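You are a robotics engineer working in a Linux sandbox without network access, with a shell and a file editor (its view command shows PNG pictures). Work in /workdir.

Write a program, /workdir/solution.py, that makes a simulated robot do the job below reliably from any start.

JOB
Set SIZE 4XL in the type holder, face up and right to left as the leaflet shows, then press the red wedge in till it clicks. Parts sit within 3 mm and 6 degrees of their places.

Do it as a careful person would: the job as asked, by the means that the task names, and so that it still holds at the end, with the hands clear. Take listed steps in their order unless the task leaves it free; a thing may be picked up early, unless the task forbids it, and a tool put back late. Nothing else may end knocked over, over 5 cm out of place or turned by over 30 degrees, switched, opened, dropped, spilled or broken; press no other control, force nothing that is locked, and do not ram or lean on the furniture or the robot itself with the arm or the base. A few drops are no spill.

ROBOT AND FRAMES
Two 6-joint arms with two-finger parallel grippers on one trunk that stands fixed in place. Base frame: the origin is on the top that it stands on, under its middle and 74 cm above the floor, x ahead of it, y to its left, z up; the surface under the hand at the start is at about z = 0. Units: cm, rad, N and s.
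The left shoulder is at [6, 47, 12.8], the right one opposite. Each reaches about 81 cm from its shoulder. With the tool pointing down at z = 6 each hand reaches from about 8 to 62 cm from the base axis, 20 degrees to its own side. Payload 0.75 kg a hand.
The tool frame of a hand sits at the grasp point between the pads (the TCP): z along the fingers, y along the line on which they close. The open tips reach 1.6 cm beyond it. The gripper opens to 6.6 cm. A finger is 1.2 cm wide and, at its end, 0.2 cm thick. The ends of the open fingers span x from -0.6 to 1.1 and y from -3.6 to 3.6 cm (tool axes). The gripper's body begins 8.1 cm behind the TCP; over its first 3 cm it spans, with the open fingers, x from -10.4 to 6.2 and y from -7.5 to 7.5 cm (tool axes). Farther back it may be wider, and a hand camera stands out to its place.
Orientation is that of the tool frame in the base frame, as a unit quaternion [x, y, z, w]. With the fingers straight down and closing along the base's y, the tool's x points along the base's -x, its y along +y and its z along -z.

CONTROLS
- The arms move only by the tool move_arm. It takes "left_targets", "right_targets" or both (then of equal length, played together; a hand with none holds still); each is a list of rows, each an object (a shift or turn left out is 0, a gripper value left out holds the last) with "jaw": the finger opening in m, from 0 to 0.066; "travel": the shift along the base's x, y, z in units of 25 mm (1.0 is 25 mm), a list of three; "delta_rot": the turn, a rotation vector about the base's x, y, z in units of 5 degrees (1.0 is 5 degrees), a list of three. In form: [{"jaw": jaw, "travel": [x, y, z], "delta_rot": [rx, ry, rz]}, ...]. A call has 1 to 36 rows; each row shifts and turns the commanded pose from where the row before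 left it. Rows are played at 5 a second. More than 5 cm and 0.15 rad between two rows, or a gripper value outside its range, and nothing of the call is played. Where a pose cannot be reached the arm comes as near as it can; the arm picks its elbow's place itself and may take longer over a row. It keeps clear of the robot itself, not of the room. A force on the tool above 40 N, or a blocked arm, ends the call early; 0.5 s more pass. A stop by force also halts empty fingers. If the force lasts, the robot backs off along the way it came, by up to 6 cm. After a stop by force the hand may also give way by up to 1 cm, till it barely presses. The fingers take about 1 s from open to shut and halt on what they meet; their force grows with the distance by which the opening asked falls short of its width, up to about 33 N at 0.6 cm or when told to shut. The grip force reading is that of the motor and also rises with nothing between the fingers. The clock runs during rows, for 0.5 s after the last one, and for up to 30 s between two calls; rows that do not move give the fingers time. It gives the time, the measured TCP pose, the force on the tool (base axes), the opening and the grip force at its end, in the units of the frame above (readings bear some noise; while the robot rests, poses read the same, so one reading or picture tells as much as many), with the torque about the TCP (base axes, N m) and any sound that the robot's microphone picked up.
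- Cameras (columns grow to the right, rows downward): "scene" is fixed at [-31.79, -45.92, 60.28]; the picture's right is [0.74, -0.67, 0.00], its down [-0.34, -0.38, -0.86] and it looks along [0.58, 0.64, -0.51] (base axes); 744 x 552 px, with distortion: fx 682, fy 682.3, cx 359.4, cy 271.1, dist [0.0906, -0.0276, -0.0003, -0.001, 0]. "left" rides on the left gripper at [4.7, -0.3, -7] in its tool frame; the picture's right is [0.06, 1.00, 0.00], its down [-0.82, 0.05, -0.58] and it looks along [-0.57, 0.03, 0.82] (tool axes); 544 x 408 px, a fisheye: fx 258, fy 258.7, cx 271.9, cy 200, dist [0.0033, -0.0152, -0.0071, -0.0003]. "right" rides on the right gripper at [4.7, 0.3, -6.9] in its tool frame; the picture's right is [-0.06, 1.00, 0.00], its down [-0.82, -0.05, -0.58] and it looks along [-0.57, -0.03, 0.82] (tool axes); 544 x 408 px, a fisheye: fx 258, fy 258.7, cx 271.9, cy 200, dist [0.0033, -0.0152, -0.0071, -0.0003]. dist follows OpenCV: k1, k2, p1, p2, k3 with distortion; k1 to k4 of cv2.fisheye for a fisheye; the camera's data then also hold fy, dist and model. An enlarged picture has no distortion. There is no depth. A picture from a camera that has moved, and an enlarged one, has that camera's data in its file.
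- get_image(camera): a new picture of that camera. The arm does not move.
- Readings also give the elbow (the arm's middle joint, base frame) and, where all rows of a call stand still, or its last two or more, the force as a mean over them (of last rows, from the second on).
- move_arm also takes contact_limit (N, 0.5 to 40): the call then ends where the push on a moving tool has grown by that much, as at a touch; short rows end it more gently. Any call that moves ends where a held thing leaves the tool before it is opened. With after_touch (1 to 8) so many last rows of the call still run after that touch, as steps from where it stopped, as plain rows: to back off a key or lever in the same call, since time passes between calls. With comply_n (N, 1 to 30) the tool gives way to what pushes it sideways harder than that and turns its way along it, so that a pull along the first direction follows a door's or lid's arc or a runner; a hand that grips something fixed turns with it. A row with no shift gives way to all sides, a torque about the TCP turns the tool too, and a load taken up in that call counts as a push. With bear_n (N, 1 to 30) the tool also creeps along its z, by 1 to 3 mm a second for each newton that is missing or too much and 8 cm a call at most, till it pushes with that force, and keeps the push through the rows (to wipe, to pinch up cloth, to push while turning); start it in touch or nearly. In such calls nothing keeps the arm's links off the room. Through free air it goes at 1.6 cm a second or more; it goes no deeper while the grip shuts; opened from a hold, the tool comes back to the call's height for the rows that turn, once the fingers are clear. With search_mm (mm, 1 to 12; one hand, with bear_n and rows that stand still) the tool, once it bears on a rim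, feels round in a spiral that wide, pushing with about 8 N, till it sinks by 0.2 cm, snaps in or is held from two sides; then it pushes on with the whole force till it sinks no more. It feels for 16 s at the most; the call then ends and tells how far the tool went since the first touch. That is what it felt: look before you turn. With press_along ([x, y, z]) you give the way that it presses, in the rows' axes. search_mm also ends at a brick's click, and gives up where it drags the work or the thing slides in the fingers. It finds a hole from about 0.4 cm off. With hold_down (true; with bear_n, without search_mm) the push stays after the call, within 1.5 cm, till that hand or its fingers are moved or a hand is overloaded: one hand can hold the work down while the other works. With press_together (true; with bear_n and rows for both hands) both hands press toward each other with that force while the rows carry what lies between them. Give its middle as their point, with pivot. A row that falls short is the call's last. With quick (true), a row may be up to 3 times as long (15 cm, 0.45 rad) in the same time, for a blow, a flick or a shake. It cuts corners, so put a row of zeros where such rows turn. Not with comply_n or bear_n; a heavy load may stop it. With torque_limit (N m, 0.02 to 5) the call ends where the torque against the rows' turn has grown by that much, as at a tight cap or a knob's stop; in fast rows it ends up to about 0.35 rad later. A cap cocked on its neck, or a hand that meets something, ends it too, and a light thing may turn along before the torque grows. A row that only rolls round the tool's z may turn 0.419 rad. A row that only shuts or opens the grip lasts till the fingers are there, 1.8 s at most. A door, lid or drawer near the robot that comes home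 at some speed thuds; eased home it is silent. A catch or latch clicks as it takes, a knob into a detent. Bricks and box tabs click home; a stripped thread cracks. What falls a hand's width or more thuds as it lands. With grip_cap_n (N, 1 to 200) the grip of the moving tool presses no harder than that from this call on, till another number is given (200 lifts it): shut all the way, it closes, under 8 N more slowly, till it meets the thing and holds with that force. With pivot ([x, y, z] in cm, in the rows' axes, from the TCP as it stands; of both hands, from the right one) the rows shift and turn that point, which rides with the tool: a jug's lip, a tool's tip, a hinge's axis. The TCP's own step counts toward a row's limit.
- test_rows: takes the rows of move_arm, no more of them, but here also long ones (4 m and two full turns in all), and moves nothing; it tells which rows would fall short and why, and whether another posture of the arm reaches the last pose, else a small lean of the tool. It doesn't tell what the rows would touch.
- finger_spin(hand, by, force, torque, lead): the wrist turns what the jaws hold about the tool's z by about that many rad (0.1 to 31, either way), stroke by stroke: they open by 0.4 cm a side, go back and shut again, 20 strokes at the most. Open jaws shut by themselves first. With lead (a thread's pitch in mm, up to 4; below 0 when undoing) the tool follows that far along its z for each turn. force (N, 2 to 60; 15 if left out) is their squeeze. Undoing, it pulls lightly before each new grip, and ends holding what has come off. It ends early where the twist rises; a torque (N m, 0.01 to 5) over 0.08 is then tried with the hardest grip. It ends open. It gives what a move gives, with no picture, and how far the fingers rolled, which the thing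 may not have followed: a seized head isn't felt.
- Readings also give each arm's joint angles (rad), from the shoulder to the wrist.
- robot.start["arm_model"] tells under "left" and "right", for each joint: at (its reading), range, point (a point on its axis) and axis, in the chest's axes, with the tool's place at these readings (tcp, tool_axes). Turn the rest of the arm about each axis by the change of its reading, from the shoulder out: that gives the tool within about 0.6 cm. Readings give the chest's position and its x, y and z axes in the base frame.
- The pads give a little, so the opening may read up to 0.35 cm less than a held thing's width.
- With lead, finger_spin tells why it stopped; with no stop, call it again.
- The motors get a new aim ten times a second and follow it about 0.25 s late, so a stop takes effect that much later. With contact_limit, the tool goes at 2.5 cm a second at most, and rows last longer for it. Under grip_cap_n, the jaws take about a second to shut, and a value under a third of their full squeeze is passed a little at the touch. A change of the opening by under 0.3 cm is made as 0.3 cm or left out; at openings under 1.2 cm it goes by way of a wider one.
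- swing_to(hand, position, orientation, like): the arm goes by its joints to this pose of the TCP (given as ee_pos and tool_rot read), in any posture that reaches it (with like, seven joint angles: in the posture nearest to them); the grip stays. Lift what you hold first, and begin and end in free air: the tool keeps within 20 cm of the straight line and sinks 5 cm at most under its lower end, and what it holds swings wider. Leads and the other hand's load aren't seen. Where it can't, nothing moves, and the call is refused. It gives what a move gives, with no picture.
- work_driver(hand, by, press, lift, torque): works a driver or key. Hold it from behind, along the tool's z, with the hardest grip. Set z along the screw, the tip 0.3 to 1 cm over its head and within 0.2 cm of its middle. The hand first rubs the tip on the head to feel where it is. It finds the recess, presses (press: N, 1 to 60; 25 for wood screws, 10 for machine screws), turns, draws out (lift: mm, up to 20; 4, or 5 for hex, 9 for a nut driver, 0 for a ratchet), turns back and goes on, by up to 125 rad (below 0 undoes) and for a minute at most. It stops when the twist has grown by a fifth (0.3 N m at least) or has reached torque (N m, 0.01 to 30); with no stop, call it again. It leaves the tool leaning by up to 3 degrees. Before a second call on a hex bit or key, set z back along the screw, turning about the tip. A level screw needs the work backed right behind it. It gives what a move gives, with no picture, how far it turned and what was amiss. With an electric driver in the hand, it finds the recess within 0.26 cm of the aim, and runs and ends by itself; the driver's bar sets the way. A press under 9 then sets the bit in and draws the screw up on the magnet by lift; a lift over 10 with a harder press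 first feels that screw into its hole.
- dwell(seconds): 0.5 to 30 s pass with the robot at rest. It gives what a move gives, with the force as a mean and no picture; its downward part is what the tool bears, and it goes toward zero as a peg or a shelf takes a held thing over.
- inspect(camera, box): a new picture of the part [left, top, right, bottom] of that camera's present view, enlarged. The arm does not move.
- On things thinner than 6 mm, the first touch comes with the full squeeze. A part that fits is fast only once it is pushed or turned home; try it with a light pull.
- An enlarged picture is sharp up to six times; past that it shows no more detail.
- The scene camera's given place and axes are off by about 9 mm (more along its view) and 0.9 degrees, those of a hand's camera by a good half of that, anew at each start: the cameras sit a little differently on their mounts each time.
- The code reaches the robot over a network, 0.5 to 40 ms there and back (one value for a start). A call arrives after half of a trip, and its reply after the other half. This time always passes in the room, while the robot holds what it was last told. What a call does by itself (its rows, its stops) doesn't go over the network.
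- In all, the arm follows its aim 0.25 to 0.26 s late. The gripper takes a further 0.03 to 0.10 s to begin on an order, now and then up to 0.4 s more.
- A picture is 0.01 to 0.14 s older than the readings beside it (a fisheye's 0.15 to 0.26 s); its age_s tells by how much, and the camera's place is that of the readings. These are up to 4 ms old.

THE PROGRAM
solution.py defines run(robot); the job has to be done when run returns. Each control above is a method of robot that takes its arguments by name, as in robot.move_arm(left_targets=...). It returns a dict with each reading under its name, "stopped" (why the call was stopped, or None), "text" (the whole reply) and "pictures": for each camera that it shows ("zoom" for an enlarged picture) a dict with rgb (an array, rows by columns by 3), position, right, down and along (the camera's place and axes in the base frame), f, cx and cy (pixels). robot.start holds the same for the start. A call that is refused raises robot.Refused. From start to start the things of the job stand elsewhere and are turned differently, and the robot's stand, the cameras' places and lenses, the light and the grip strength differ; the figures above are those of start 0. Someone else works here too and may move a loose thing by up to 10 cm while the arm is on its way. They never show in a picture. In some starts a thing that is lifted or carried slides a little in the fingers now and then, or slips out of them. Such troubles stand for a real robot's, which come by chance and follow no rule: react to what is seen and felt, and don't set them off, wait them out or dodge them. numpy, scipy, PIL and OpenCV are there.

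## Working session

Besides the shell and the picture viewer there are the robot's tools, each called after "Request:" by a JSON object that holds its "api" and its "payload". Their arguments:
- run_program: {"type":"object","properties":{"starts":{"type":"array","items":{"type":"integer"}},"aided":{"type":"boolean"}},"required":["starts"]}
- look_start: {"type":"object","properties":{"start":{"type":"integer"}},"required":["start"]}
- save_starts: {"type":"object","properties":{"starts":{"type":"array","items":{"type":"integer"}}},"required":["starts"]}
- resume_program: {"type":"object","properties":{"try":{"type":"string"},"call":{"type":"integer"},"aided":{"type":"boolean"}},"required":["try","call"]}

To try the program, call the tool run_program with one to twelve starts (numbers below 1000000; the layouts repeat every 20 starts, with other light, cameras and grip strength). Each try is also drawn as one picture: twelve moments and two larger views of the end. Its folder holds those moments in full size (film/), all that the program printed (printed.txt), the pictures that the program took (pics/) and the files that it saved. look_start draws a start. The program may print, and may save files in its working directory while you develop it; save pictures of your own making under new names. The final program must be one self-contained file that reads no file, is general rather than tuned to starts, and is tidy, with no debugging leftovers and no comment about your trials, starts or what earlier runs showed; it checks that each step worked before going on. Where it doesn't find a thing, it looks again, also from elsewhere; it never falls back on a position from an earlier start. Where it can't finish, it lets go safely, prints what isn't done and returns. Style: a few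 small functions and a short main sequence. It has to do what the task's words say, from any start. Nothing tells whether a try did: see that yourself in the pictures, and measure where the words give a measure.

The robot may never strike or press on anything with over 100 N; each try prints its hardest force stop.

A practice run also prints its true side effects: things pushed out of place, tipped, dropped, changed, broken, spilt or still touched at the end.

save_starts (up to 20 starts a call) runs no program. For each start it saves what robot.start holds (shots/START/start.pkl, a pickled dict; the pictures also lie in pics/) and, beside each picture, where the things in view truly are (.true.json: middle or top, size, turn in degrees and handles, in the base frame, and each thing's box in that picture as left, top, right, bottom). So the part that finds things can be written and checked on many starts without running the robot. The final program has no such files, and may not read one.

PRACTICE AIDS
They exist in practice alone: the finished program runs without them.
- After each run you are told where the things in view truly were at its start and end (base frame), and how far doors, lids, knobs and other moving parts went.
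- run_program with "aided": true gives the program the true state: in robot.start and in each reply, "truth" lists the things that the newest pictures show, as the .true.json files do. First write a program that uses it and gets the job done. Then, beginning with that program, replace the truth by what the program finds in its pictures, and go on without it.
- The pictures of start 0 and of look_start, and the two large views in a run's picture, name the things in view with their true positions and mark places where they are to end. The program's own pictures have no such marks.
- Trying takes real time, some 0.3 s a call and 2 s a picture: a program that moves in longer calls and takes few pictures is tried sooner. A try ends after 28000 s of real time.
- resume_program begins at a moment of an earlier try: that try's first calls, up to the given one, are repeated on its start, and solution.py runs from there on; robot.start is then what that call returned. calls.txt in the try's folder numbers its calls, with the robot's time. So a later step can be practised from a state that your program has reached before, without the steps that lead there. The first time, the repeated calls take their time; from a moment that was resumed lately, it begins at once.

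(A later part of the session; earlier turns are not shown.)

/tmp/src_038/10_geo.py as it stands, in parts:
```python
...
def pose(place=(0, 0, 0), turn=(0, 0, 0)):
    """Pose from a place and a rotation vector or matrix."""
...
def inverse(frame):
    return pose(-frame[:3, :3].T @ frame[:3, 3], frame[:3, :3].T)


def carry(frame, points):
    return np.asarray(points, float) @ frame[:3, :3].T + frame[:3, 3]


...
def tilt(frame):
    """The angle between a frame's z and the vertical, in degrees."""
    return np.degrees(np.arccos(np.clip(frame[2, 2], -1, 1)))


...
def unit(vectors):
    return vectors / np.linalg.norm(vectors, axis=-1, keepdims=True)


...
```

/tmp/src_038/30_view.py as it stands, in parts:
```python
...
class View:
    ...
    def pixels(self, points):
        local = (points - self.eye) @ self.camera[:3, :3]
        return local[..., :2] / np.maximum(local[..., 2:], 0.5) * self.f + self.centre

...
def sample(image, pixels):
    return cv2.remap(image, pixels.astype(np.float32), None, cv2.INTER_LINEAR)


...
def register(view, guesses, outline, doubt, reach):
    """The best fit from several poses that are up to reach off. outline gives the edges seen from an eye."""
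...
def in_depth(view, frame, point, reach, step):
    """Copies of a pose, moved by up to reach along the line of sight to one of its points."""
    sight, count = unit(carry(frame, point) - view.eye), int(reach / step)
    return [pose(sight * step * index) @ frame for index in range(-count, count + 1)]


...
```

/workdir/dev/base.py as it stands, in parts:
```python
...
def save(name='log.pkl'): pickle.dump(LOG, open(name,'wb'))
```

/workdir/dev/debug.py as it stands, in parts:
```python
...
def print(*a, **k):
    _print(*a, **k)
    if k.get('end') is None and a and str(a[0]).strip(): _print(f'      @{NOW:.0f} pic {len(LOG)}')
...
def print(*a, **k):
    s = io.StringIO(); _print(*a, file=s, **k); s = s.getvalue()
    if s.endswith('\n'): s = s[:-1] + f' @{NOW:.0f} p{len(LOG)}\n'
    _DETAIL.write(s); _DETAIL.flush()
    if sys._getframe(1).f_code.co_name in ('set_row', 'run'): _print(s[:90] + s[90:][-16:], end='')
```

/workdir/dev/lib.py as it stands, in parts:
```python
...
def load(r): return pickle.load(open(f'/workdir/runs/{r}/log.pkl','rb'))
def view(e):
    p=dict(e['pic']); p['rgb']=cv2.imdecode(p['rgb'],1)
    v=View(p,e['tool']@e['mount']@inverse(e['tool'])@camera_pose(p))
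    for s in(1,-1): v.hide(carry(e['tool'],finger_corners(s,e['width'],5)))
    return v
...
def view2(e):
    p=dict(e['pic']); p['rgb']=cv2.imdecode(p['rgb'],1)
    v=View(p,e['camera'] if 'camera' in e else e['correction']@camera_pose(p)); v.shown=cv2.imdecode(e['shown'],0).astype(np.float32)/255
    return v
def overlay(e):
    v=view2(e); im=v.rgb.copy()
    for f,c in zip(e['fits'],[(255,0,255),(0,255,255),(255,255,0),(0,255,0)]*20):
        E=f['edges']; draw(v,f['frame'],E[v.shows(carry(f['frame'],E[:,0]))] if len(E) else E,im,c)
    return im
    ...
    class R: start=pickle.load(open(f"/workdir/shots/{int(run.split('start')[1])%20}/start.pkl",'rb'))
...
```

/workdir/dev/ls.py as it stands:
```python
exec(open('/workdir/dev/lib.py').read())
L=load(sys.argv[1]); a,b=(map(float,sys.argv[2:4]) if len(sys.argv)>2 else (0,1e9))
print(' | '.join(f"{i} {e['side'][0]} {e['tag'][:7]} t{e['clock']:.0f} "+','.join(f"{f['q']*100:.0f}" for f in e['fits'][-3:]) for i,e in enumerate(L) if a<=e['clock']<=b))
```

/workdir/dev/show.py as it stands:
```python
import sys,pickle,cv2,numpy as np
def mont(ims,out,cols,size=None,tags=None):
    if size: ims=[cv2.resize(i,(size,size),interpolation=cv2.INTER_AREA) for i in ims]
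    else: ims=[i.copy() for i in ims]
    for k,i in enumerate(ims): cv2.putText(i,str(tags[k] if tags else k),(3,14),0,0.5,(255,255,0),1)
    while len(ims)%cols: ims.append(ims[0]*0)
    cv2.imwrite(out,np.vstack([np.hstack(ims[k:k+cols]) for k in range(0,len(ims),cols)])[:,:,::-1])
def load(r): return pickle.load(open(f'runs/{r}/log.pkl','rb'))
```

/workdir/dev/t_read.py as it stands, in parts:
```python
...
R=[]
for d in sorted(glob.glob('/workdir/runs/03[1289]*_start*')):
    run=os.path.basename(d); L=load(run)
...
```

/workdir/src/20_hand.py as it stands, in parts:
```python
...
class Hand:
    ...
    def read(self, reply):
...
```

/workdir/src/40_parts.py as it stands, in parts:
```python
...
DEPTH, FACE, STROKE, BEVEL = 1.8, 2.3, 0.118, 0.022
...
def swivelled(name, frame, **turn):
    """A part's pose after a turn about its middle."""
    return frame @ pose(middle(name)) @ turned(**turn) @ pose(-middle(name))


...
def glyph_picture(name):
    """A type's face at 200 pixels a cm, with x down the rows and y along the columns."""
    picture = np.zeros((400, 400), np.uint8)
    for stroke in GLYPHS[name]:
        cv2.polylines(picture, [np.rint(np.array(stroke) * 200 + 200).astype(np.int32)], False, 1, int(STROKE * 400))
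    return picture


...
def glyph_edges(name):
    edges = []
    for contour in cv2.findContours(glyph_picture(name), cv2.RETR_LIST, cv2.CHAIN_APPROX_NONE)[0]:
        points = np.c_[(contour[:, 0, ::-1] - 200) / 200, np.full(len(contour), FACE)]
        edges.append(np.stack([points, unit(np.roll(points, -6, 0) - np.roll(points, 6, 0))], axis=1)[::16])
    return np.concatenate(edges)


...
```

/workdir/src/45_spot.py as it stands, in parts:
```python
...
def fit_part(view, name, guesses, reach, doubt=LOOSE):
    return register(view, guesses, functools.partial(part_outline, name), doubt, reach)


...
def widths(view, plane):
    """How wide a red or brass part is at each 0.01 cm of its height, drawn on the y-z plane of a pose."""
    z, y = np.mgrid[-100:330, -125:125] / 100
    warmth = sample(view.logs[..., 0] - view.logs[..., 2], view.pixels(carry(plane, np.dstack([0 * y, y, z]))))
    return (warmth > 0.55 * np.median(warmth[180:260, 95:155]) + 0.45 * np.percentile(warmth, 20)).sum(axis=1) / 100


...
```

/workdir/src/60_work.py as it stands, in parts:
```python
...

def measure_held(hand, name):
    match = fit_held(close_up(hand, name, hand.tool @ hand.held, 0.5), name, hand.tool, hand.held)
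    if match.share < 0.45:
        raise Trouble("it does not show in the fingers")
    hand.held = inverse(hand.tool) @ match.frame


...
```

```bash
cd /workdir; export OMP_NUM_THREADS=1; cat > dev/d.sh <<'E'
#!/bin/bash
# short form of a run's detail
sed -E 's/ H0.[0-9]* s[0-9]+ .* H[01].[0-9]* .* (@[0-9]+ p[0-9]+)$/ ..\1/; s/ H[01].[0-9]* s[0-9]+ .*(: DEV.*)/ ..\1/; s/ tip \[[^]]*\]//; s/ miss \[[^]]*\]//' /workdir/runs/$1/detail.txt | grep -v "^ *$" | cut -c1-${2:-130}
E
chmod +x dev/d.sh; for s in 45 49 61; do echo == $s; dev/d.sh 043_start$s; done; python dev/ls.py 043_start49 128 330;  python dev/ls.py 043_start61 660 820
```

```text
== 45
S: it is not where it was @114 p20
S right steps 0 z [-0.    0.01 -1.  ] cam 1.0 ..@175 p34
I right steps 0 z [ 0.    0.35 -0.94] cam -1.0 ..@252 p48
Z right steps 0 z [ 0.   -0.02 -1.  ] cam -1.0 H0.96 s68Z: DEV DROP at [23. -8. 11.] @292 p57
Z right steps 2 z [-0.   -1.   -0.02] cam -0.0 put down @378 p65
Z right steps 2 z [-0.   -0.98  0.19] cam -0.0 put down @439 p73
Z right steps 2 z [ 0.   -1.   -0.01] cam -0.0 put down @512 p81
Z right steps 2 z [-0.   -0.98  0.19] cam -0.0 put down @583 p89
Z right steps 2 z [-0.   -0.98  0.19] cam -0.0 put down @674 p99
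Z right steps 2 z [-0.02 -1.    0.  ] cam -0.0 put down @735 p107
Z right steps 2 z [ 0.14 -0.99  0.  ] cam -0.0 put down @789 p115
Z right steps 2 z [-0.   -1.    0.01] cam 0.0 put down @871 p123
Z right steps 2 z [ 0.   -0.99 -0.14] cam -0.0 put down @937 p131
Z right steps 1 z [ 0.    0.82 -0.57] cam -1.0 put down @1048 p139
Z right steps 2 z [ 0.01 -1.   -0.  ] cam -0.0 put down @1122 p148
Z right steps 1 z [ 0.    0.79 -0.62] cam -1.0 put down @1222 p156
Z right steps 2 z [-0.   -0.95  0.3 ] cam -0.0 put down @1306 p164
Z right steps 2 z [-0.01 -1.    0.  ] cam -0.0 put down @1356 p173
Z right steps 1 z [-0.    0.79 -0.61] cam -1.0 put down @1407 p181
Z right steps 0 z [ 0. -0. -1.] cam -1.0 ..@1481 p196
E left steps 0 z [-0.01 -0.18 -0.98] cam -1.0 ..@1549 p208
blank: DEV DROP at [30. 18.  4.] @1582 p215
blank left steps 2 z [-0. -1.  0.] cam -0.0 put down @1631 p223
blank left steps 1 z [-0.    0.76 -0.65] cam -1.0 put down @1674 p232
blank left steps 0 z [ 0.   -0.2  -0.98] cam 1.0 ..@1747 p246
4: DEV DROP at [ 35. -30.   6.] @1780 p252
4 right steps 0 z [-0.  0. -1.] cam -1.0 ..@1838 p264
X left steps 0 z [ 0.01 -0.18 -0.98] cam 1.0 H0.95 s77X: DEV DROP at [24. -4. 12.] @1880 p273
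X right steps 2 z [-0.    1.    0.01] cam 0.0 put down @1945 p284
X left steps 2 z [-0.    0.99 -0.16] cam 0.0 put down @2008 p294
X left steps 1 z [-0.  -0.8 -0.6] cam 1.0 put down @2058 p302
X left steps 0 z [ 0.01 -0.18 -0.98] cam 1.0 ..@2115 p314
L right steps 0 z [-0. -0. -1.] cam 1.0L: DEV DROP at [ 22. -27.  14.] @2150 p321
L right steps 0 z [-0.   -0.01 -1.  ] cam -1.0 ..@2209 p333
wedge right steps 1 z [ 0.  0. -1.] cam 0.0wedge: DEV DROP at [16.  2. 23.] @2277 p348
wedge right steps 0 z [ 0.   -0.01 -1.  ] cam 1.0 ..@2416 p366
The row is set and the wedge has clicked. @2427 p366
== 49
S right steps 0 z [-0. -0. -1.] cam -1.0 H0.98 s71S: DEV DROP at [ 24. -10.  10.] @130 p26
S right steps 2 z [ 0.   -1.    0.04] cam 0.0 put down @191 p36
S right steps 1 z [-0.   -0.79 -0.61] cam 1.0 put down @250 p44
S right steps 0 z [ 0.  0. -1.] cam -1.0 ..@319 p56
I: DEV DROP at [26.  7.  5.] @358 p63
I left steps 0 z [ 0.   -0.3  -0.95] cam 1.0 ..@440 p79
Z right steps 0 z [ 0. -0. -1.] cam -1.0 ..@510 p93
E left steps 0 z [ 0.   -0.17 -0.99] cam 1.0 H0.83 s85E: DEV DROP at [24. -7.  9.] @552 p102
E right steps 1 z [-0.76 -0.   -0.64] cam -0.0 put down @624 p110
E right steps 0 z [ 0.  0. -1.] cam -1.0 ..@699 p124
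blank: the fingers did not get down to it @726 p128
blank: the fingers did not get down to it @754 p133
blank left steps 2 z [ 1.   -0.   -0.09] cam 0.0 put down @820 p142
blank left steps 0 z [-0.   -0.17 -0.98] cam 1.0 ..@874 p154
4 right steps 0 z [-0.  0. -1.] cam 1.0 ..@951 p166
X left steps 0 z [ 0.01 -0.18 -0.98] cam 1.0 H0.89 s67X: DEV DROP at [23. -4. 11.] @1000 p175
X: it is not where it was @1027 p178
X right steps 2 z [-0.03  1.   -0.  ] cam -0.0 put down @1087 p186
X: the fingers did not get down to it @1179 p194
X: the fingers could not be brought over it @1256 p205
X: the fingers did not get down to it @1367 p213
X left steps 2 z [ 0.    0.82 -0.57] cam -1.0 put down @1461 p224
X left steps 1 z [ 0.   -0.8  -0.61] cam 1.0 put down @1516 p232
X left steps 0 z [ 0.   -0.17 -0.99] cam 1.0 ..@1584 p244
L right steps 0 z [-0.   -0.17 -0.98] cam -1.0 ..@1664 p258
wedge: DEV DROP at [18.  4.  6.] @1709 p266
wedge right steps 0 z [ 0.    0.01 -1.  ] cam -1.0 ..@1831 p286
The row is set and the wedge has clicked. @1840 p286
== 61
S right steps 0 z [-0.   -0.01 -1.  ] cam -1.0 ..@152 p30
I left steps 0 z [ 0.   -0.17 -0.99] cam 1.0 ..@217 p43
Z right steps 0 z [-0.   -0.01 -1.  ] cam -1.0 ..@283 p55
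E left steps 0 z [-0.   -0.16 -0.99] cam 1.0 ..@346 p67
blank left steps 0 z [ 0.   -0.18 -0.98] cam 1.0 ..@414 p79
4 right steps 0 z [-0. -0. -1.] cam 1.0 ..@507 p97
X left steps 0 z [ 0.01  0.01 -1.  ] cam 1.0 ..@590 p113
L right steps 0 z [-0.   -0.18 -0.98] cam 1.0 ..@662 p126
wedge: DEV DROP at [ 7. -3.  6.] @700 p133
wedge right steps 0 z [ 0.    0.17 -0.99] cam 1.0 ..@804 p147
The row is set and the wedge has clicked. @815 p147
26 r examine t138 80,84,81 | 27 r survey t144  | 28 r examine t147 75,73,100 | 29 r examine t147  | 30 r measure t157 96 | 31 r measure t164 74,74,75 | 32 r measure t166 77,79,79 | 33 r measure t169 79 | 34 r survey t174  | 35 r measure t177 79 | 36 r examine t193 72,76,92 | 37 r examine t193  | 38 r measure t208 100 | 39 r measure t210 94 | 40 r measure t212 94 | 41 r measure t214 100 | 42 r survey t225  | 43 r measure t239 78 | 44 r examine t259 94 | 45 r examine t259 74,80 | 46 r measure t267 87 | 47 r measure t274 70,77,76 | 48 r measure t276 72,72,73 | 49 r measure t279 76,77 | 50 r holder_ t287 97,97 | 51 r holder_ t290 83 | 52 r measure t290 73,74 | 53 r holder_ t299 73 | 54 r measure t299 73,74 | 55 r look_at t319 98,98,90
125 r look_at t662 97,100,100 | 126 r examine t672 87,86 | 127 r examine t672  | 128 r measure t681 97 | 129 r pick t681  | 130 r measure t693 90 | 131 r measure t695 99 | 132 r measure t698 89 | 133 r examine t715 91,91 | 134 r examine t715  | 135 r measure t726 97 | 136 r pick t726  | 137 r measure t728 75,77,74 | 138 r measure t732 79,78,79 | 139 r measure t735 78,78,77 | 140 r measure t738 64,74 | 141 r holder_ t745 95,95 | 142 r holder_ t749 85 | 143 r measure t749 75,76 | 144 r holder_ t756 78 | 145 r measure t756 63,63 | 146 r look_at t804 100,100,94
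```

```bash
cd /workdir; export OMP_NUM_THREADS=1; python - <<'E'
exec(open('/workdir/dev/lib.py').read())
ims=[];tags=[]
L=load('043_start49')
for i,ks in ((44,[0]),(45,[0]),(45,[1]),(46,[0]),(52,[1]),(55,[-1])):
    e=dict(L[i]); e['fits']=[e['fits'][k] for k in ks]; im=overlay(e); v=view2(e); u=np.clip(v.pixels(carry(e['fits'][0]['frame'],(0,0,2))).astype(int),150,np.array(im.shape[1::-1])-150)
    ims.append(im[u[1]-150:u[1]+150,u[0]-150:u[0]+150] if i in (44,55) else im); tags.append(f"49:{i} {e['fits'][0]['q']:.2f} yaw{np.degrees(np.arctan2(*e['fits'][0]['frame'][1::-1,0])):.0f}")
L=load('043_start61')
for i in (128,133,135,136,137,140):
    ims.append(overlay(L[i])); tags.append(f'61:{i}')
mont(ims,'/workdir/dev/a.png',4,400,tags)
E
```

```text
(no output)
```

View /workdir/dev/a.png

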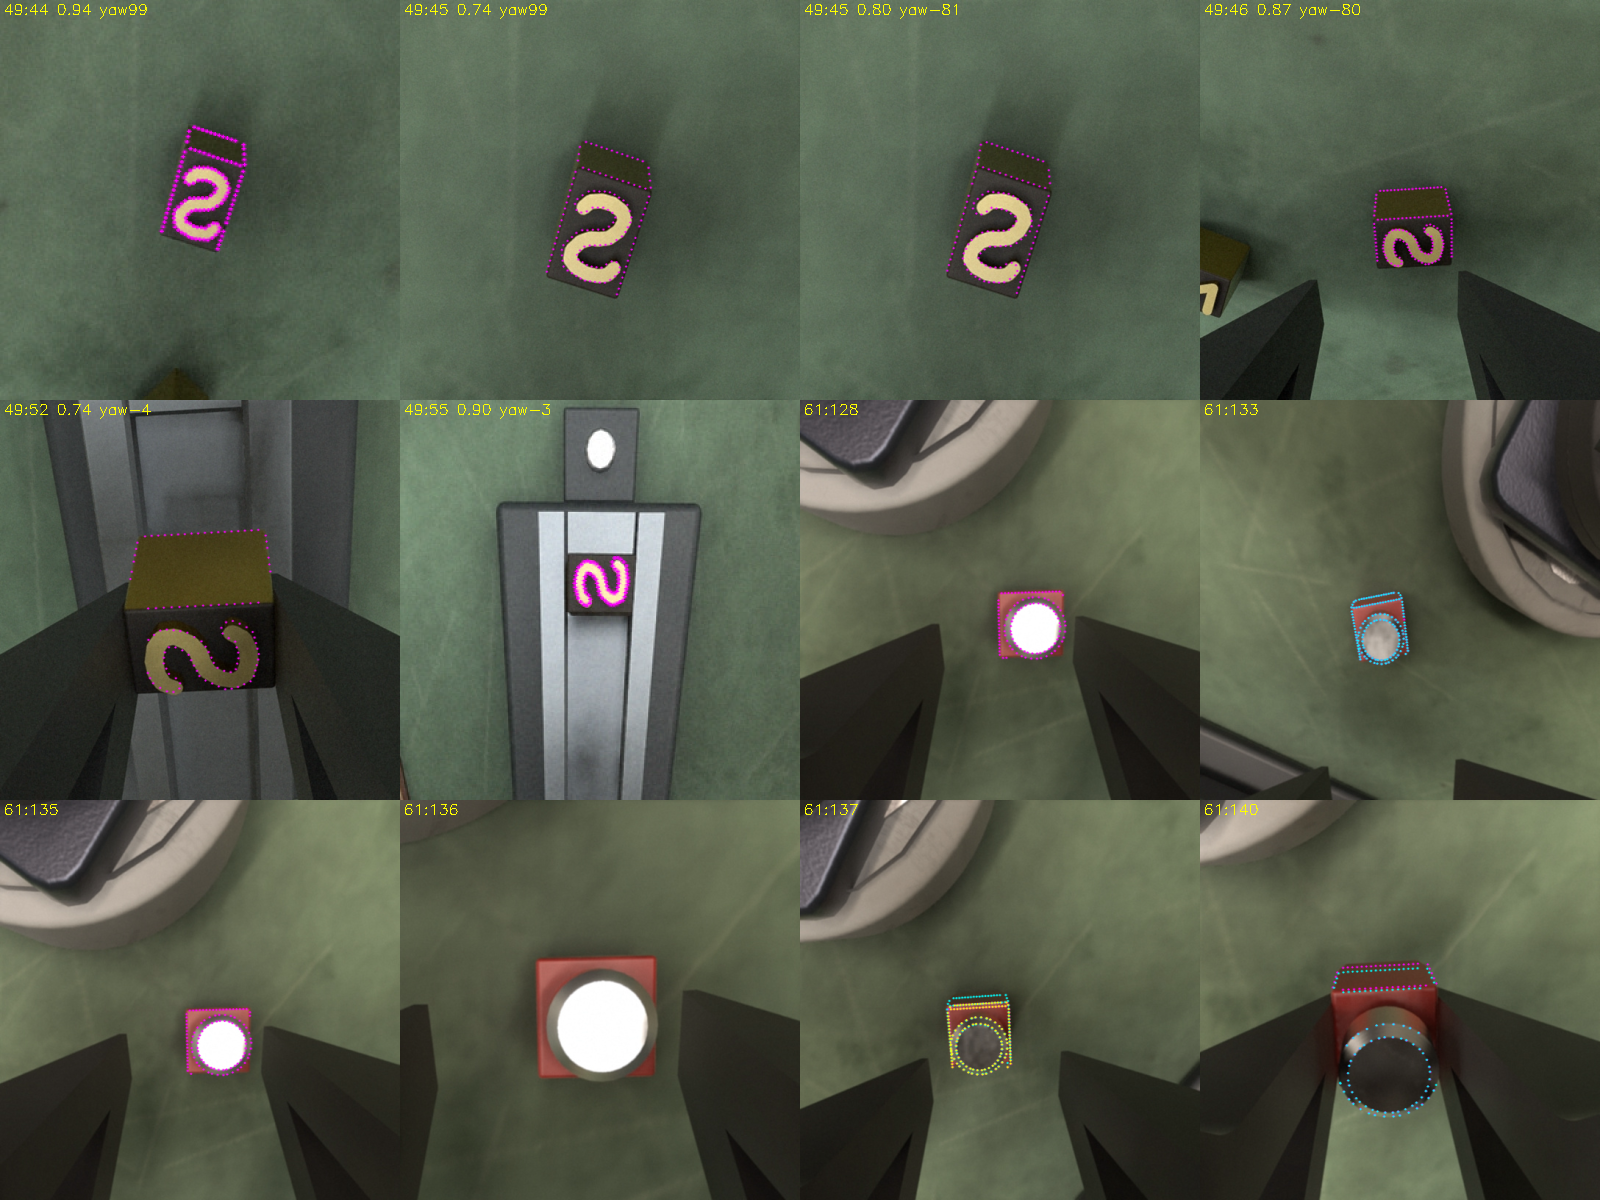

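```bash
cd /workdir; export OMP_NUM_THREADS=1; cat > dev/t_wedge.py <<'E'
exec(open('/workdir/dev/lib.py').read())
import os
def metric(view,part):
    x,y,z=unit(carry(inverse(part),view.eye)-(0,0,.5)); k=round(np.degrees(np.arctan2(y,x))/90)
    facing=swivelled('wedge',part,z=90*k)
    p=widths(view,facing@pose((DEPTH/2,0,0))); foot=min(np.argmax(p>1),300)
    return round(np.degrees(np.arcsin(max(abs(x),abs(y))))),'xy'[k%2],round(float(p[foot+80]-p[foot+15]),2)
for d in sorted(glob.glob('/workdir/runs/03[1289]*_start*')+glob.glob('/workdir/runs/043*')):
    run=os.path.basename(d); L=load(run); out=[]
    for i,e in enumerate(L):
        if len(e['row'])!=8: continue
        if e['tag']=='pick': f=max(L[i-1]['fits'],key=lambda f:f['q'])['frame']; out.append('P%d%s%+.2f'%metric(view2(e),f))
        if e['tag']=='measure_held' and e['fits']:
            f=max(e['fits'],key=lambda f:f['q'])['frame']
            if tilt(f)<30: out.append('%d%s%+.2f'%metric(view2(e),f))
    print(run[1:].replace('_start','s'),*out[:9],flush=True)
E
python dev/t_wedge.py
```

```text
31s10 P17y+0.04 21y+0.02 20y+0.04 20y+0.00
31s11 P20y+0.05 26y+0.04 26y+0.05 26y-2.03 26y+0.00
31s2 P19y+0.04 25y+0.04 25y+0.04 25y-2.06 25y-0.66 25y-1.44 26y+0.05 26y+0.04 26y+0.05
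31s4 P24y+0.20 24y+0.04 24y+0.05 24y-1.77
31s7 P19y+0.03 26y+0.05 26y+0.05 26y-0.14 26y-1.08
31s9 P18y+0.02 25y+0.04 25y+0.04 25y-1.91
32s12
32s19 P19y+0.04 23y+0.03 71y+0.01 P19y+0.02 24y+0.03 24y+0.05 24y-1.96
32s23 P18y-0.60 24y+0.03 24y+0.04 24y+0.00
32s26 P22y+0.19 26y+0.04 26y+0.06 26y+0.02
32s33 P14y+0.03 23y+0.05 23y+0.05 23y-1.97 35y-0.11 22y+0.07 P17y+0.03 24y+0.05 24y+0.06
32s34 P16y+0.04 24y+0.05 25y+0.05 25y+0.00
38s20 P20y+0.04 25y+0.05 25y+0.03 26y-0.13
38s25
38s28 P21y+0.19 26y+0.04 26y+0.04 26y-1.94
38s32 P18y+0.04 24y+0.04 24y+0.03 24y-1.95
38s35 P16y+0.03 25y+0.03 25y+0.05 25y-1.96
38s36 P16y+0.06 24y+0.04 25y+0.05 24y+0.03
39s41 P5x+0.18 5y+0.67 5y+0.33 5y+0.23 5y+0.25 6y-0.03 11y-0.08 9y-0.09 9y-0.09
39s42 P18y+0.02 24y+0.05 24y+0.05 24y-1.99
39s43 P19y+0.16 31y+0.05 23y+0.01 24y+0.01 P18y+0.21 22y+0.04 21y+0.02 21y+0.00
39s44 P19y+0.07 25y+0.04 25y+0.04 25y-1.93
43s45 P14y+0.26 26x+0.18 P18y+0.04 28y+0.05 28y+0.06 28y-1.93
43s46 P21y+0.05 25y+0.04 P16y+0.03 24y+0.04 24y+0.04 24y+0.03
43s47 P17y+0.03 25y+0.06 75x+0.18 P19y+0.05 25y+0.04 24y+0.06 24y-0.13 24y-0.12
43s48 P23y+0.19 25y+0.03 25y+0.05 25y-0.11
43s49 P19y+0.03 P19y+0.03 27y+0.04 27y+0.05 27y+0.04 27y+0.04
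43s61 P4y+0.27 P2y+0.15 16y+0.20 15y+0.24 15y-0.19
```

```bash
cd /workdir; export OMP_NUM_THREADS=1; cat > dev/t_s.py <<'E'
exec(open('/workdir/dev/lib.py').read())
import os
D=[]
for d in sorted(glob.glob('/workdir/runs/03[01289]*_start*')+glob.glob('/workdir/runs/043*')):
    run=os.path.basename(d); L=load(run); got=[]
    for i,e in enumerate(L):
        if len(e['row'])==0 and e['tag']=='examine' and L[i-1]['tag']=='examine' and L[i-1]['clock']==e['clock'] and L[i+1]['fits'] and L[i+1]['tag']=='measure':
            f=max(L[i-1]['fits'],key=lambda f:f['q'])['frame']; g=max(L[i+1]['fits'],key=lambda f:f['q'])['frame']
            if tilt(f)<30:
                if f[:3,0]@g[:3,0]<0: f=swivelled('S',f,z=180)
                got=[('close',e,f)]
        if len(e['row'])==0 and e['tag'] in('measure_held',) and got and len(got)<2:
            got.append(('held',e,max(e['fits'],key=lambda f:f['q'])['frame']))
        if len(e['row'])==1 and e['tag']=='look_at_row' and len(got)<3:
            got.append(('row',e,e['fits'][-1]['frame']))
    for k,e,f in got:
        e=dict(e); e['fits']=[]
        D.append((run,k,e,swivelled('S',f,z=180) if run=='043_start49' else f))
pickle.dump(D,open('/tmp/S.pkl','wb')); print(len(D))
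E
python dev/t_s.py; cat > /tmp/t4.py <<'E'
exec(open('/workdir/dev/lib.py').read())
D=pickle.load(open('/tmp/S.pkl','rb'))
acc=np.zeros((400,400)); n=0; R=collections.defaultdict(list)
for run,k,e,f in D:
    v=view2(e); r=[]
    for g in (f,swivelled('S',f,z=180)):
        a=fit_part(v,'S',[g],.1)
        b=register(v,in_depth(v,g,(0,0,FACE),.6,.15),lambda eye:glyph_edges('S'),(1,1,1,.03,.03,.1),.15)
        r+=[a.merit,b.share]
        if g is f and k=='close':
            P=np.dstack([*((np.mgrid[:400,:400]-200)/200),np.full((400,400),FACE)]); y=sample(v.logs[...,0],v.pixels(carry(b.frame,P)))
            acc+=(y-np.percentile(y[80:320,130:270],20))/np.ptp(np.percentile(y[80:320,130:270],[20,85])); n+=1
    R[k].append((r[0]-r[2],r[1]*100,r[3]*100))
for k,r in R.items():
    r=np.array(r); print(k,'old',np.sort(r[:,0]).round()); print('  glyph true',np.sort(r[:,1]).round(),'\n  diff',np.sort(r[:,1]-r[:,2]).round())
im=cv2.cvtColor(np.clip(acc/n*220,0,255).astype(np.uint8),cv2.COLOR_GRAY2BGR)
cv2.drawContours(im,cv2.findContours(glyph_picture('S'),cv2.RETR_LIST,cv2.CHAIN_APPROX_NONE)[0],-1,(255,0,255)); cv2.drawContours(im,cv2.findContours(glyph_picture('S')[::-1,::-1].copy(),cv2.RETR_LIST,cv2.CHAIN_APPROX_NONE)[0],-1,(0,200,0))
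cv2.imwrite('/workdir/dev/a.png',cv2.resize(im,None,fx=2,fy=2)); np.save('/tmp/Smean.npy',acc/n)
E
python /tmp/t4.py
```

```text
95
close old [-6.  9.  9. 10. 12. 14. 17. 18. 19. 19. 20. 20. 21. 22. 22. 22. 23. 25. 25. 27. 27. 27. 28. 29. 29. 30. 32. 32. 35. 35. 40. 40.]
  glyph true [89. 90. 90. 93. 93. 93. 95. 95. 95. 95. 95. 95. 95. 95. 95. 95. 96. 96. 96. 96. 96. 96. 96. 96. 96. 96. 96. 97. 97. 97. 97. 97.] 
  diff [18. 22. 22. 23. 23. 23. 23. 23. 25. 25. 25. 26. 26. 26. 26. 26. 26. 26. 26. 26. 27. 27. 27. 28. 29. 29. 29. 30. 30. 30. 31. 33.]
held old [-3.  3.  5.  9.  9. 10. 10. 11. 11. 12. 12. 12. 12. 13. 13. 14. 14. 14. 14. 15. 16. 18. 18. 20. 22. 22. 22. 23. 23. 27. 30. 31.]
  glyph true [78. 81. 82. 83. 84. 85. 86. 86. 86. 87. 87. 87. 87. 88. 88. 88. 89. 89. 89. 89. 90. 90. 90. 90. 90. 91. 92. 93. 93. 93. 94. 95.] 
  diff [12. 24. 26. 26. 26. 27. 27. 27. 28. 29. 29. 30. 30. 30. 31. 31. 31. 31. 32. 32. 33. 33. 33. 34. 34. 34. 36. 36. 36. 36. 37. 39.]
row old [-7. -6. -1.  0.  1.  1.  2.  3.  3.  5.  6.  6.  7.  8.  9.  9. 10. 10. 12. 12. 13. 14. 14. 18. 18. 22. 25. 26. 26. 28. 28.]
  glyph true [ 95.  97.  99.  99.  99.  99.  99. 100. 100. 100. 100. 100. 100. 100. 100. 100. 100. 100. 100. 100. 100. 100. 100. 100. 100. 100. 100. 100. 100. 100. 100.] 
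  diff [ 0.  1.  1.  3.  3.  4.  4.  4.  4.  4.  4.  4.  5.  8.  8.  8.  8.  8. 10. 10. 10. 10. 10. 10. 10. 10. 10. 10. 10. 11. 19.]
```

View /workdir/dev/a.png

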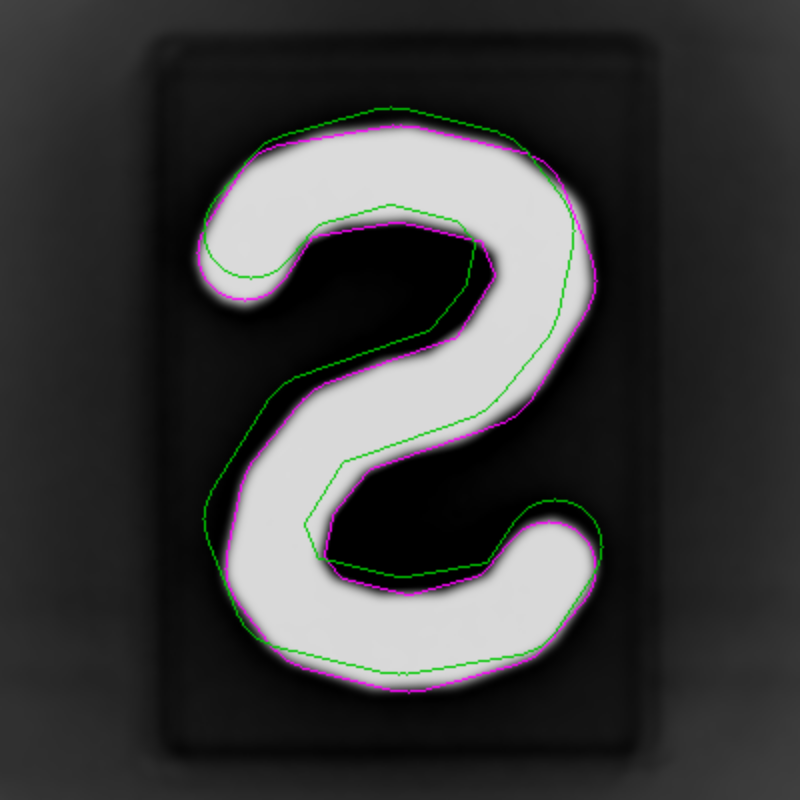

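```bash
cd /workdir; wc -l src/*.py; cat src/10_geo.py src/20_hand.py
```

```text
   72 src/10_geo.py
  203 src/20_hand.py
  154 src/30_view.py
  147 src/40_parts.py
  239 src/45_spot.py
  319 src/50_plan.py
  400 src/60_work.py
 1534 total
"""Sets SIZE 4XL in the type holder and locks it with the red wedge.

Lengths are in cm, angles in rad unless named otherwise; poses are 4 x 4 matrices.
A part's frame sits at the middle of its foot: x is the letter's up, y runs along
the row, z is up. The holder's frame sits on the table under its middle.
The arms read their pose well only relative to nearby poses, so every fine move
is planned from a picture that the same hand has just taken.
"""
import collections
import contextlib
import functools
import itertools
import re

import cv2
import numpy as np
from scipy.spatial.transform import Rotation


# ---------------------------------------------------------------- geometry

def pose(place=(0, 0, 0), turn=(0, 0, 0)):
    """Pose from a place and a rotation vector or matrix."""
    turn = np.array(turn, float)
    result = np.eye(4)
    result[:3, :3] = turn if turn.ndim == 2 else cv2.Rodrigues(turn)[0]
    result[:3, 3] = place
    return result


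def turned(x=0, y=0, z=0):
    """Pure rotation from a rotation vector in degrees."""
    return pose(turn=np.radians([x, y, z]))


def inverse(frame):
    return pose(-frame[:3, :3].T @ frame[:3, 3], frame[:3, :3].T)


def carry(frame, points):
    return np.asarray(points, float) @ frame[:3, :3].T + frame[:3, 3]


def offset(start, end):
    """Shift and rotation vector, in the base's axes, that lead from one pose to another."""
    turn = cv2.Rodrigues(end[:3, :3] @ start[:3, :3].T)[0]
    return np.r_[end[:3, 3] - start[:3, 3], turn.ravel()]


def raised(frame, height):
    return pose((0, 0, height)) @ frame


def tilt(frame):
    """The angle between a frame's z and the vertical, in degrees."""
    return np.degrees(np.arccos(np.clip(frame[2, 2], -1, 1)))


def levelled(frame):
    """A pose with its most upright axis made vertical, unless that leans too far for a thing that rests flat."""
    steepest = np.argmax(np.abs(frame[2, :3]))
    turn = np.cross(frame[:3, steepest], (0, 0, np.sign(frame[2, steepest])))
    return frame if np.linalg.norm(turn) > 0.17 else pose(frame[:3, 3], pose(turn=turn)[:3, :3] @ frame[:3, :3])


def unit(vectors):
    return vectors / np.linalg.norm(vectors, axis=-1, keepdims=True)


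class Trouble(Exception):
    """A step did not work."""


# ---------------------------------------------------------------- the arms

JOINTS = [0, 1, 3, 4, 5, 6]
FRICTION_PLAY = np.array([3, 13, 5, 1, 4, 2]) / 1000    # how far a joint trails its aim
BACK_OFF = np.array([12, 28, 24, 20, 22, 16]) / 1000    # enough to unstick each joint
STILL = {"travel": [0, 0, 0]}
DOWN = turned(y=180)


def camera_pose(picture):
    axes = Rotation.from_matrix(np.transpose([picture["right"], picture["down"], picture["along"]]))
    return pose(picture["position"], axes.as_matrix())


class Arm:
    """The geometry of one arm."""

    def __init__(self, model, chest, sign):
        self.sign = sign
        self.zero = np.array(model["at"])[JOINTS]
        self.limits = np.array(model["range"])[JOINTS]
        self.pivots = np.array(model["point"])[JOINTS] + chest
        self.axes = unit(np.array(model["axis"])[JOINTS])
        self.zero_tool = pose(model["tcp"] + chest, np.transpose(model["tool_axes"]))

    def forward(self, joints):
        """Tool pose and Jacobian."""
        frame, axes, pivots = np.eye(4), [], []
        for axis, pivot, angle in zip(self.axes, self.pivots, joints - self.zero):
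            axes.append(frame[:3, :3] @ axis)
            pivots.append(carry(frame, pivot))
            turn = cv2.Rodrigues(axis * angle)[0]
            frame = frame @ pose(pivot - turn @ pivot, turn)
        frame = frame @ self.zero_tool
        return frame, np.c_[np.cross(axes, frame[:3, 3] - np.array(pivots)), axes].T

    def solve(self, tool, joints):
        """The joint angles nearest to the given ones that give a tool pose, or come closest."""
        for _ in range(25):
            frame, jacobian = self.forward(joints)
            error = offset(frame, tool)
            if np.abs(error).max() < 1e-4:
                break
            step = np.linalg.solve(jacobian.T @ jacobian + 1e-6 * np.eye(6), jacobian.T @ error)
            joints = joints + step / max(1, np.abs(step).max() / 0.5)
        return joints

    def posture(self, tool, spare=1):
        """Elbow-up joint angles for a tool pose, or None if it is out of reach, with room to spare."""
        wrist = carry(tool, (0, 0, -20)) - self.pivots[1]
        if not 17 + 3 * spare < np.linalg.norm(wrist) < 60.3 - 1.6 * spare:
            return None
        bearing = np.arctan2(wrist[1], wrist[0])
        roll = (np.arctan2(-tool[0, 1], tool[1, 1]) - bearing + np.pi) % (2 * np.pi) - np.pi
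        joints = self.solve(tool, np.array([-self.sign * bearing, 0.2, 1.3, 0, 1.6, self.sign * roll]))
        joints[5] = (joints[5] + np.pi) % (2 * np.pi) - np.pi
        inside = np.minimum(joints - self.limits[:, 0], self.limits[:, 1] - joints).min() > 0.02 + 0.18 * spare
        reached = np.abs(offset(self.forward(joints)[0], tool)).max() < 0.01
        return joints if inside and reached and abs(joints[3]) < 1.5 - 0.2 * spare and joints[4] > 0 else None


class Hand:
    """A gripper with its camera and arm. tool is its reading, corrected by the tilt that the camera has seen."""

    def __init__(self, robot, side):
        self.robot, self.side = robot, side
        self.sign = 1 if side == "left" else -1
        self.arm = Arm(robot.start["arm_model"][side], np.array(robot.start["chest position"]), self.sign)
        self.play = np.zeros(6)
        self.skew = np.eye(3)      # from the orientation as read to the true one
        self.mount = np.eye(4)     # correction of the camera's place, in the tool frame
        self.held = None           # pose of the part that it holds, in the tool frame
        self.clicked = False
        self.read(robot.start)
        self.fisheye = robot.start["pictures"][side]
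        self.lens = inverse(self.reading) @ camera_pose(self.fisheye)

    def read(self, reply):
        self.reply = reply
        self.reading = pose(reply[self.side + "_ee_pos"],
                            Rotation.from_quat(reply[self.side + "_tool_rot"]).as_matrix())
        self.width = reply[self.side + "_width"]
        for sound in re.findall("snap|click|pop", "".join(re.findall("heard:.*", reply.get("text", "")))):
            self.clicked = sound != "pop"
        self.joints = self.arm.solve(self.reading, np.array(reply[self.side + "_joint angles"])[JOINTS])

    @property
    def tool(self):
        return pose(self.reading[:3, 3], self.skew @ self.reading[:3, :3])

    def as_read(self, tool):
        return pose(tool[:3, 3], self.skew.T @ tool[:3, :3])

    def level(self, frame):
        """Learn the tilt from a thing that has just been seen resting flat on some side. Returns its pose anew."""
        relative = inverse(self.tool) @ frame
        self.skew = pose(turn=offset(frame, levelled(frame))[3:])[:3, :3] @ self.skew
        return self.tool @ relative

    def ask(self, control, **arguments):
        try:
            return control(**arguments)
        except self.robot.Refused as refusal:
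            raise Trouble(refusal) from None

    def play_rows(self, rows, **options):
        self.read(self.ask(self.robot.move_arm, **{self.side + "_targets": rows}, **options))
        if self.reply["stopped"] or options:
            self.play = np.zeros(6)
        if self.reply["stopped"] and "search_mm" not in options:
            raise Trouble(self.reply["stopped"])

    def follow(self, path):
        """Play a list of joint angles, with each joint's aim led by its friction."""
        joints = self.joints
        aim, rows = self.arm.forward(joints + self.play)[0], []
        for goal in path:
            self.play = np.clip(self.play + 4 * (goal - joints), -FRICTION_PLAY, FRICTION_PLAY)
            joints, last, aim = goal, aim, self.arm.forward(goal + self.play)[0]
            step = offset(last, aim)
            parts = int(max(np.linalg.norm(step[:3]) / 4.5, np.linalg.norm(step[3:]) / 0.14)) + 1
            step /= parts
            rows += parts * [{"travel": list(step[:3] / 2.5), "delta_rot": list(np.degrees(step[3:]) / 5)}]
        rows.append(STILL)
        for first in range(0, len(rows), 36):
            self.play_rows(rows[first:first + 36])

    def move(self, tool, pace=2.5):
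        """Move the TCP along a straight line, by about pace per row."""
        tool = self.as_read(tool)
        near = np.linalg.norm(offset(self.reading, tool) / [10, 10, 10, .3, .3, .3]) < 1
        goal = self.arm.solve(tool, self.joints) if near else self.arm.posture(tool, spare=0)
        if goal is None:
            raise Trouble("a pose is out of reach")
        shift = tool[:3, 3] - self.reading[:3, 3]
        count = int(max(np.linalg.norm(shift) / pace, np.abs(goal - self.joints)[3:].sum() / 0.1)) + 1
        path = []
        for share in np.arange(1, count + 1) / count:
            joints = self.joints + share * (goal - self.joints)
            turn = self.arm.forward(joints)[0][:3, :3]
            path.append(self.arm.solve(pose(self.reading[:3, 3] + share * shift, turn), joints))
        self.follow(path)

    def shift(self, by, pace=2.5):
        self.move(pose(by) @ self.tool, pace)

    def settle(self, tool, within, tries=8):
        """Come to rest within the given distances (tool axes) of a pose in free air.

        Joints stick, so each try backs all of them off and comes in the same way,
        from above, with the aim corrected by the last miss.
        """
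        jacobian = self.arm.forward(self.joints)[1]
        up = np.sign(np.linalg.solve(jacobian, [0, 0, 1, 0, 0, 0]))
        against = -np.sign(jacobian[:2, 0] @ jacobian[:2, 3])
        back = BACK_OFF * [1, up[1], up[2], against, up[4], 1]
        for attempt in range(tries):
            miss = offset(self.reading, self.as_read(tool))
            miss[3:] *= np.abs(miss[3:]) > 0.008
            if attempt and (np.abs(miss[:3] @ tool[:3, :3]) < within).all() and np.abs(miss[3:]).max() < 0.02:
                return
            miss *= 1 if attempt < 2 else 0.75
            aim = pose(self.reading[:3, 3] + miss[:3], pose(turn=miss[3:])[:3, :3] @ self.reading[:3, :3])
            goal = self.arm.solve(aim, self.joints)
            self.follow([(self.joints + goal + back) / 2] + [goal + back * share for share in (1, 1, .75, .5, .25, 0)])

    def jaw(self, width):
        self.play_rows([{"jaw": width / 100}, STILL])

    def bear_down(self, force):
        """Creep down till the tool bears on something with about that force."""
        for _ in range(10):
            height = self.reading[2, 3]
            self.play_rows([STILL] * 13, bear_n=force, press_along=[0, 0, -1])
            if "out of reach" in self.reply["text"]:
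                raise Trouble("the arm can't go any lower here")
            if height - self.reading[2, 3] < 0.25:
                return

    def press(self, force):
        """Take back the sideways push on what the tool bears on, press straight down and ease off again."""
        for _ in range(2):
            self.play_rows([{"travel": list(np.multiply(self.reply[self.side + "_force"], (1, 1, 0)) / 150)}, STILL])
        self.bear_down(force)
        self.play_rows([STILL] * 25, bear_n=2, press_along=[0, 0, -1])

    def feel_for_hole(self):
        self.play_rows([STILL] * 10, bear_n=5, press_along=[0, 0, -1], search_mm=4)

    def picture(self, point, radius):
        """An enlarged view of a ball round a point."""
        camera = self.tool @ self.mount @ self.lens
        x, y, z = carry(inverse(camera), point)
        aside, f = np.hypot(x, y) + 1e-9, self.fisheye["f"]
        half = np.clip(f * np.arctan2(radius, np.hypot(aside, z)), 40, 170)
        middle = f * np.arctan2(aside, z) * np.array([x, y]) / aside + [self.fisheye["cx"], self.fisheye["cy"]]
        middle = np.clip(middle, half, np.array(self.fisheye["rgb"].shape[1::-1]) - half)
        frame = [int(edge) for edge in (*middle - half, *middle + half)]
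        view = View(self.ask(self.robot.inspect, camera=self.side, box=frame)["pictures"]["zoom"], camera)
        for side in (1, -1):
            view.hide(carry(self.tool, finger_corners(side, self.width, 5)))
        return view
```

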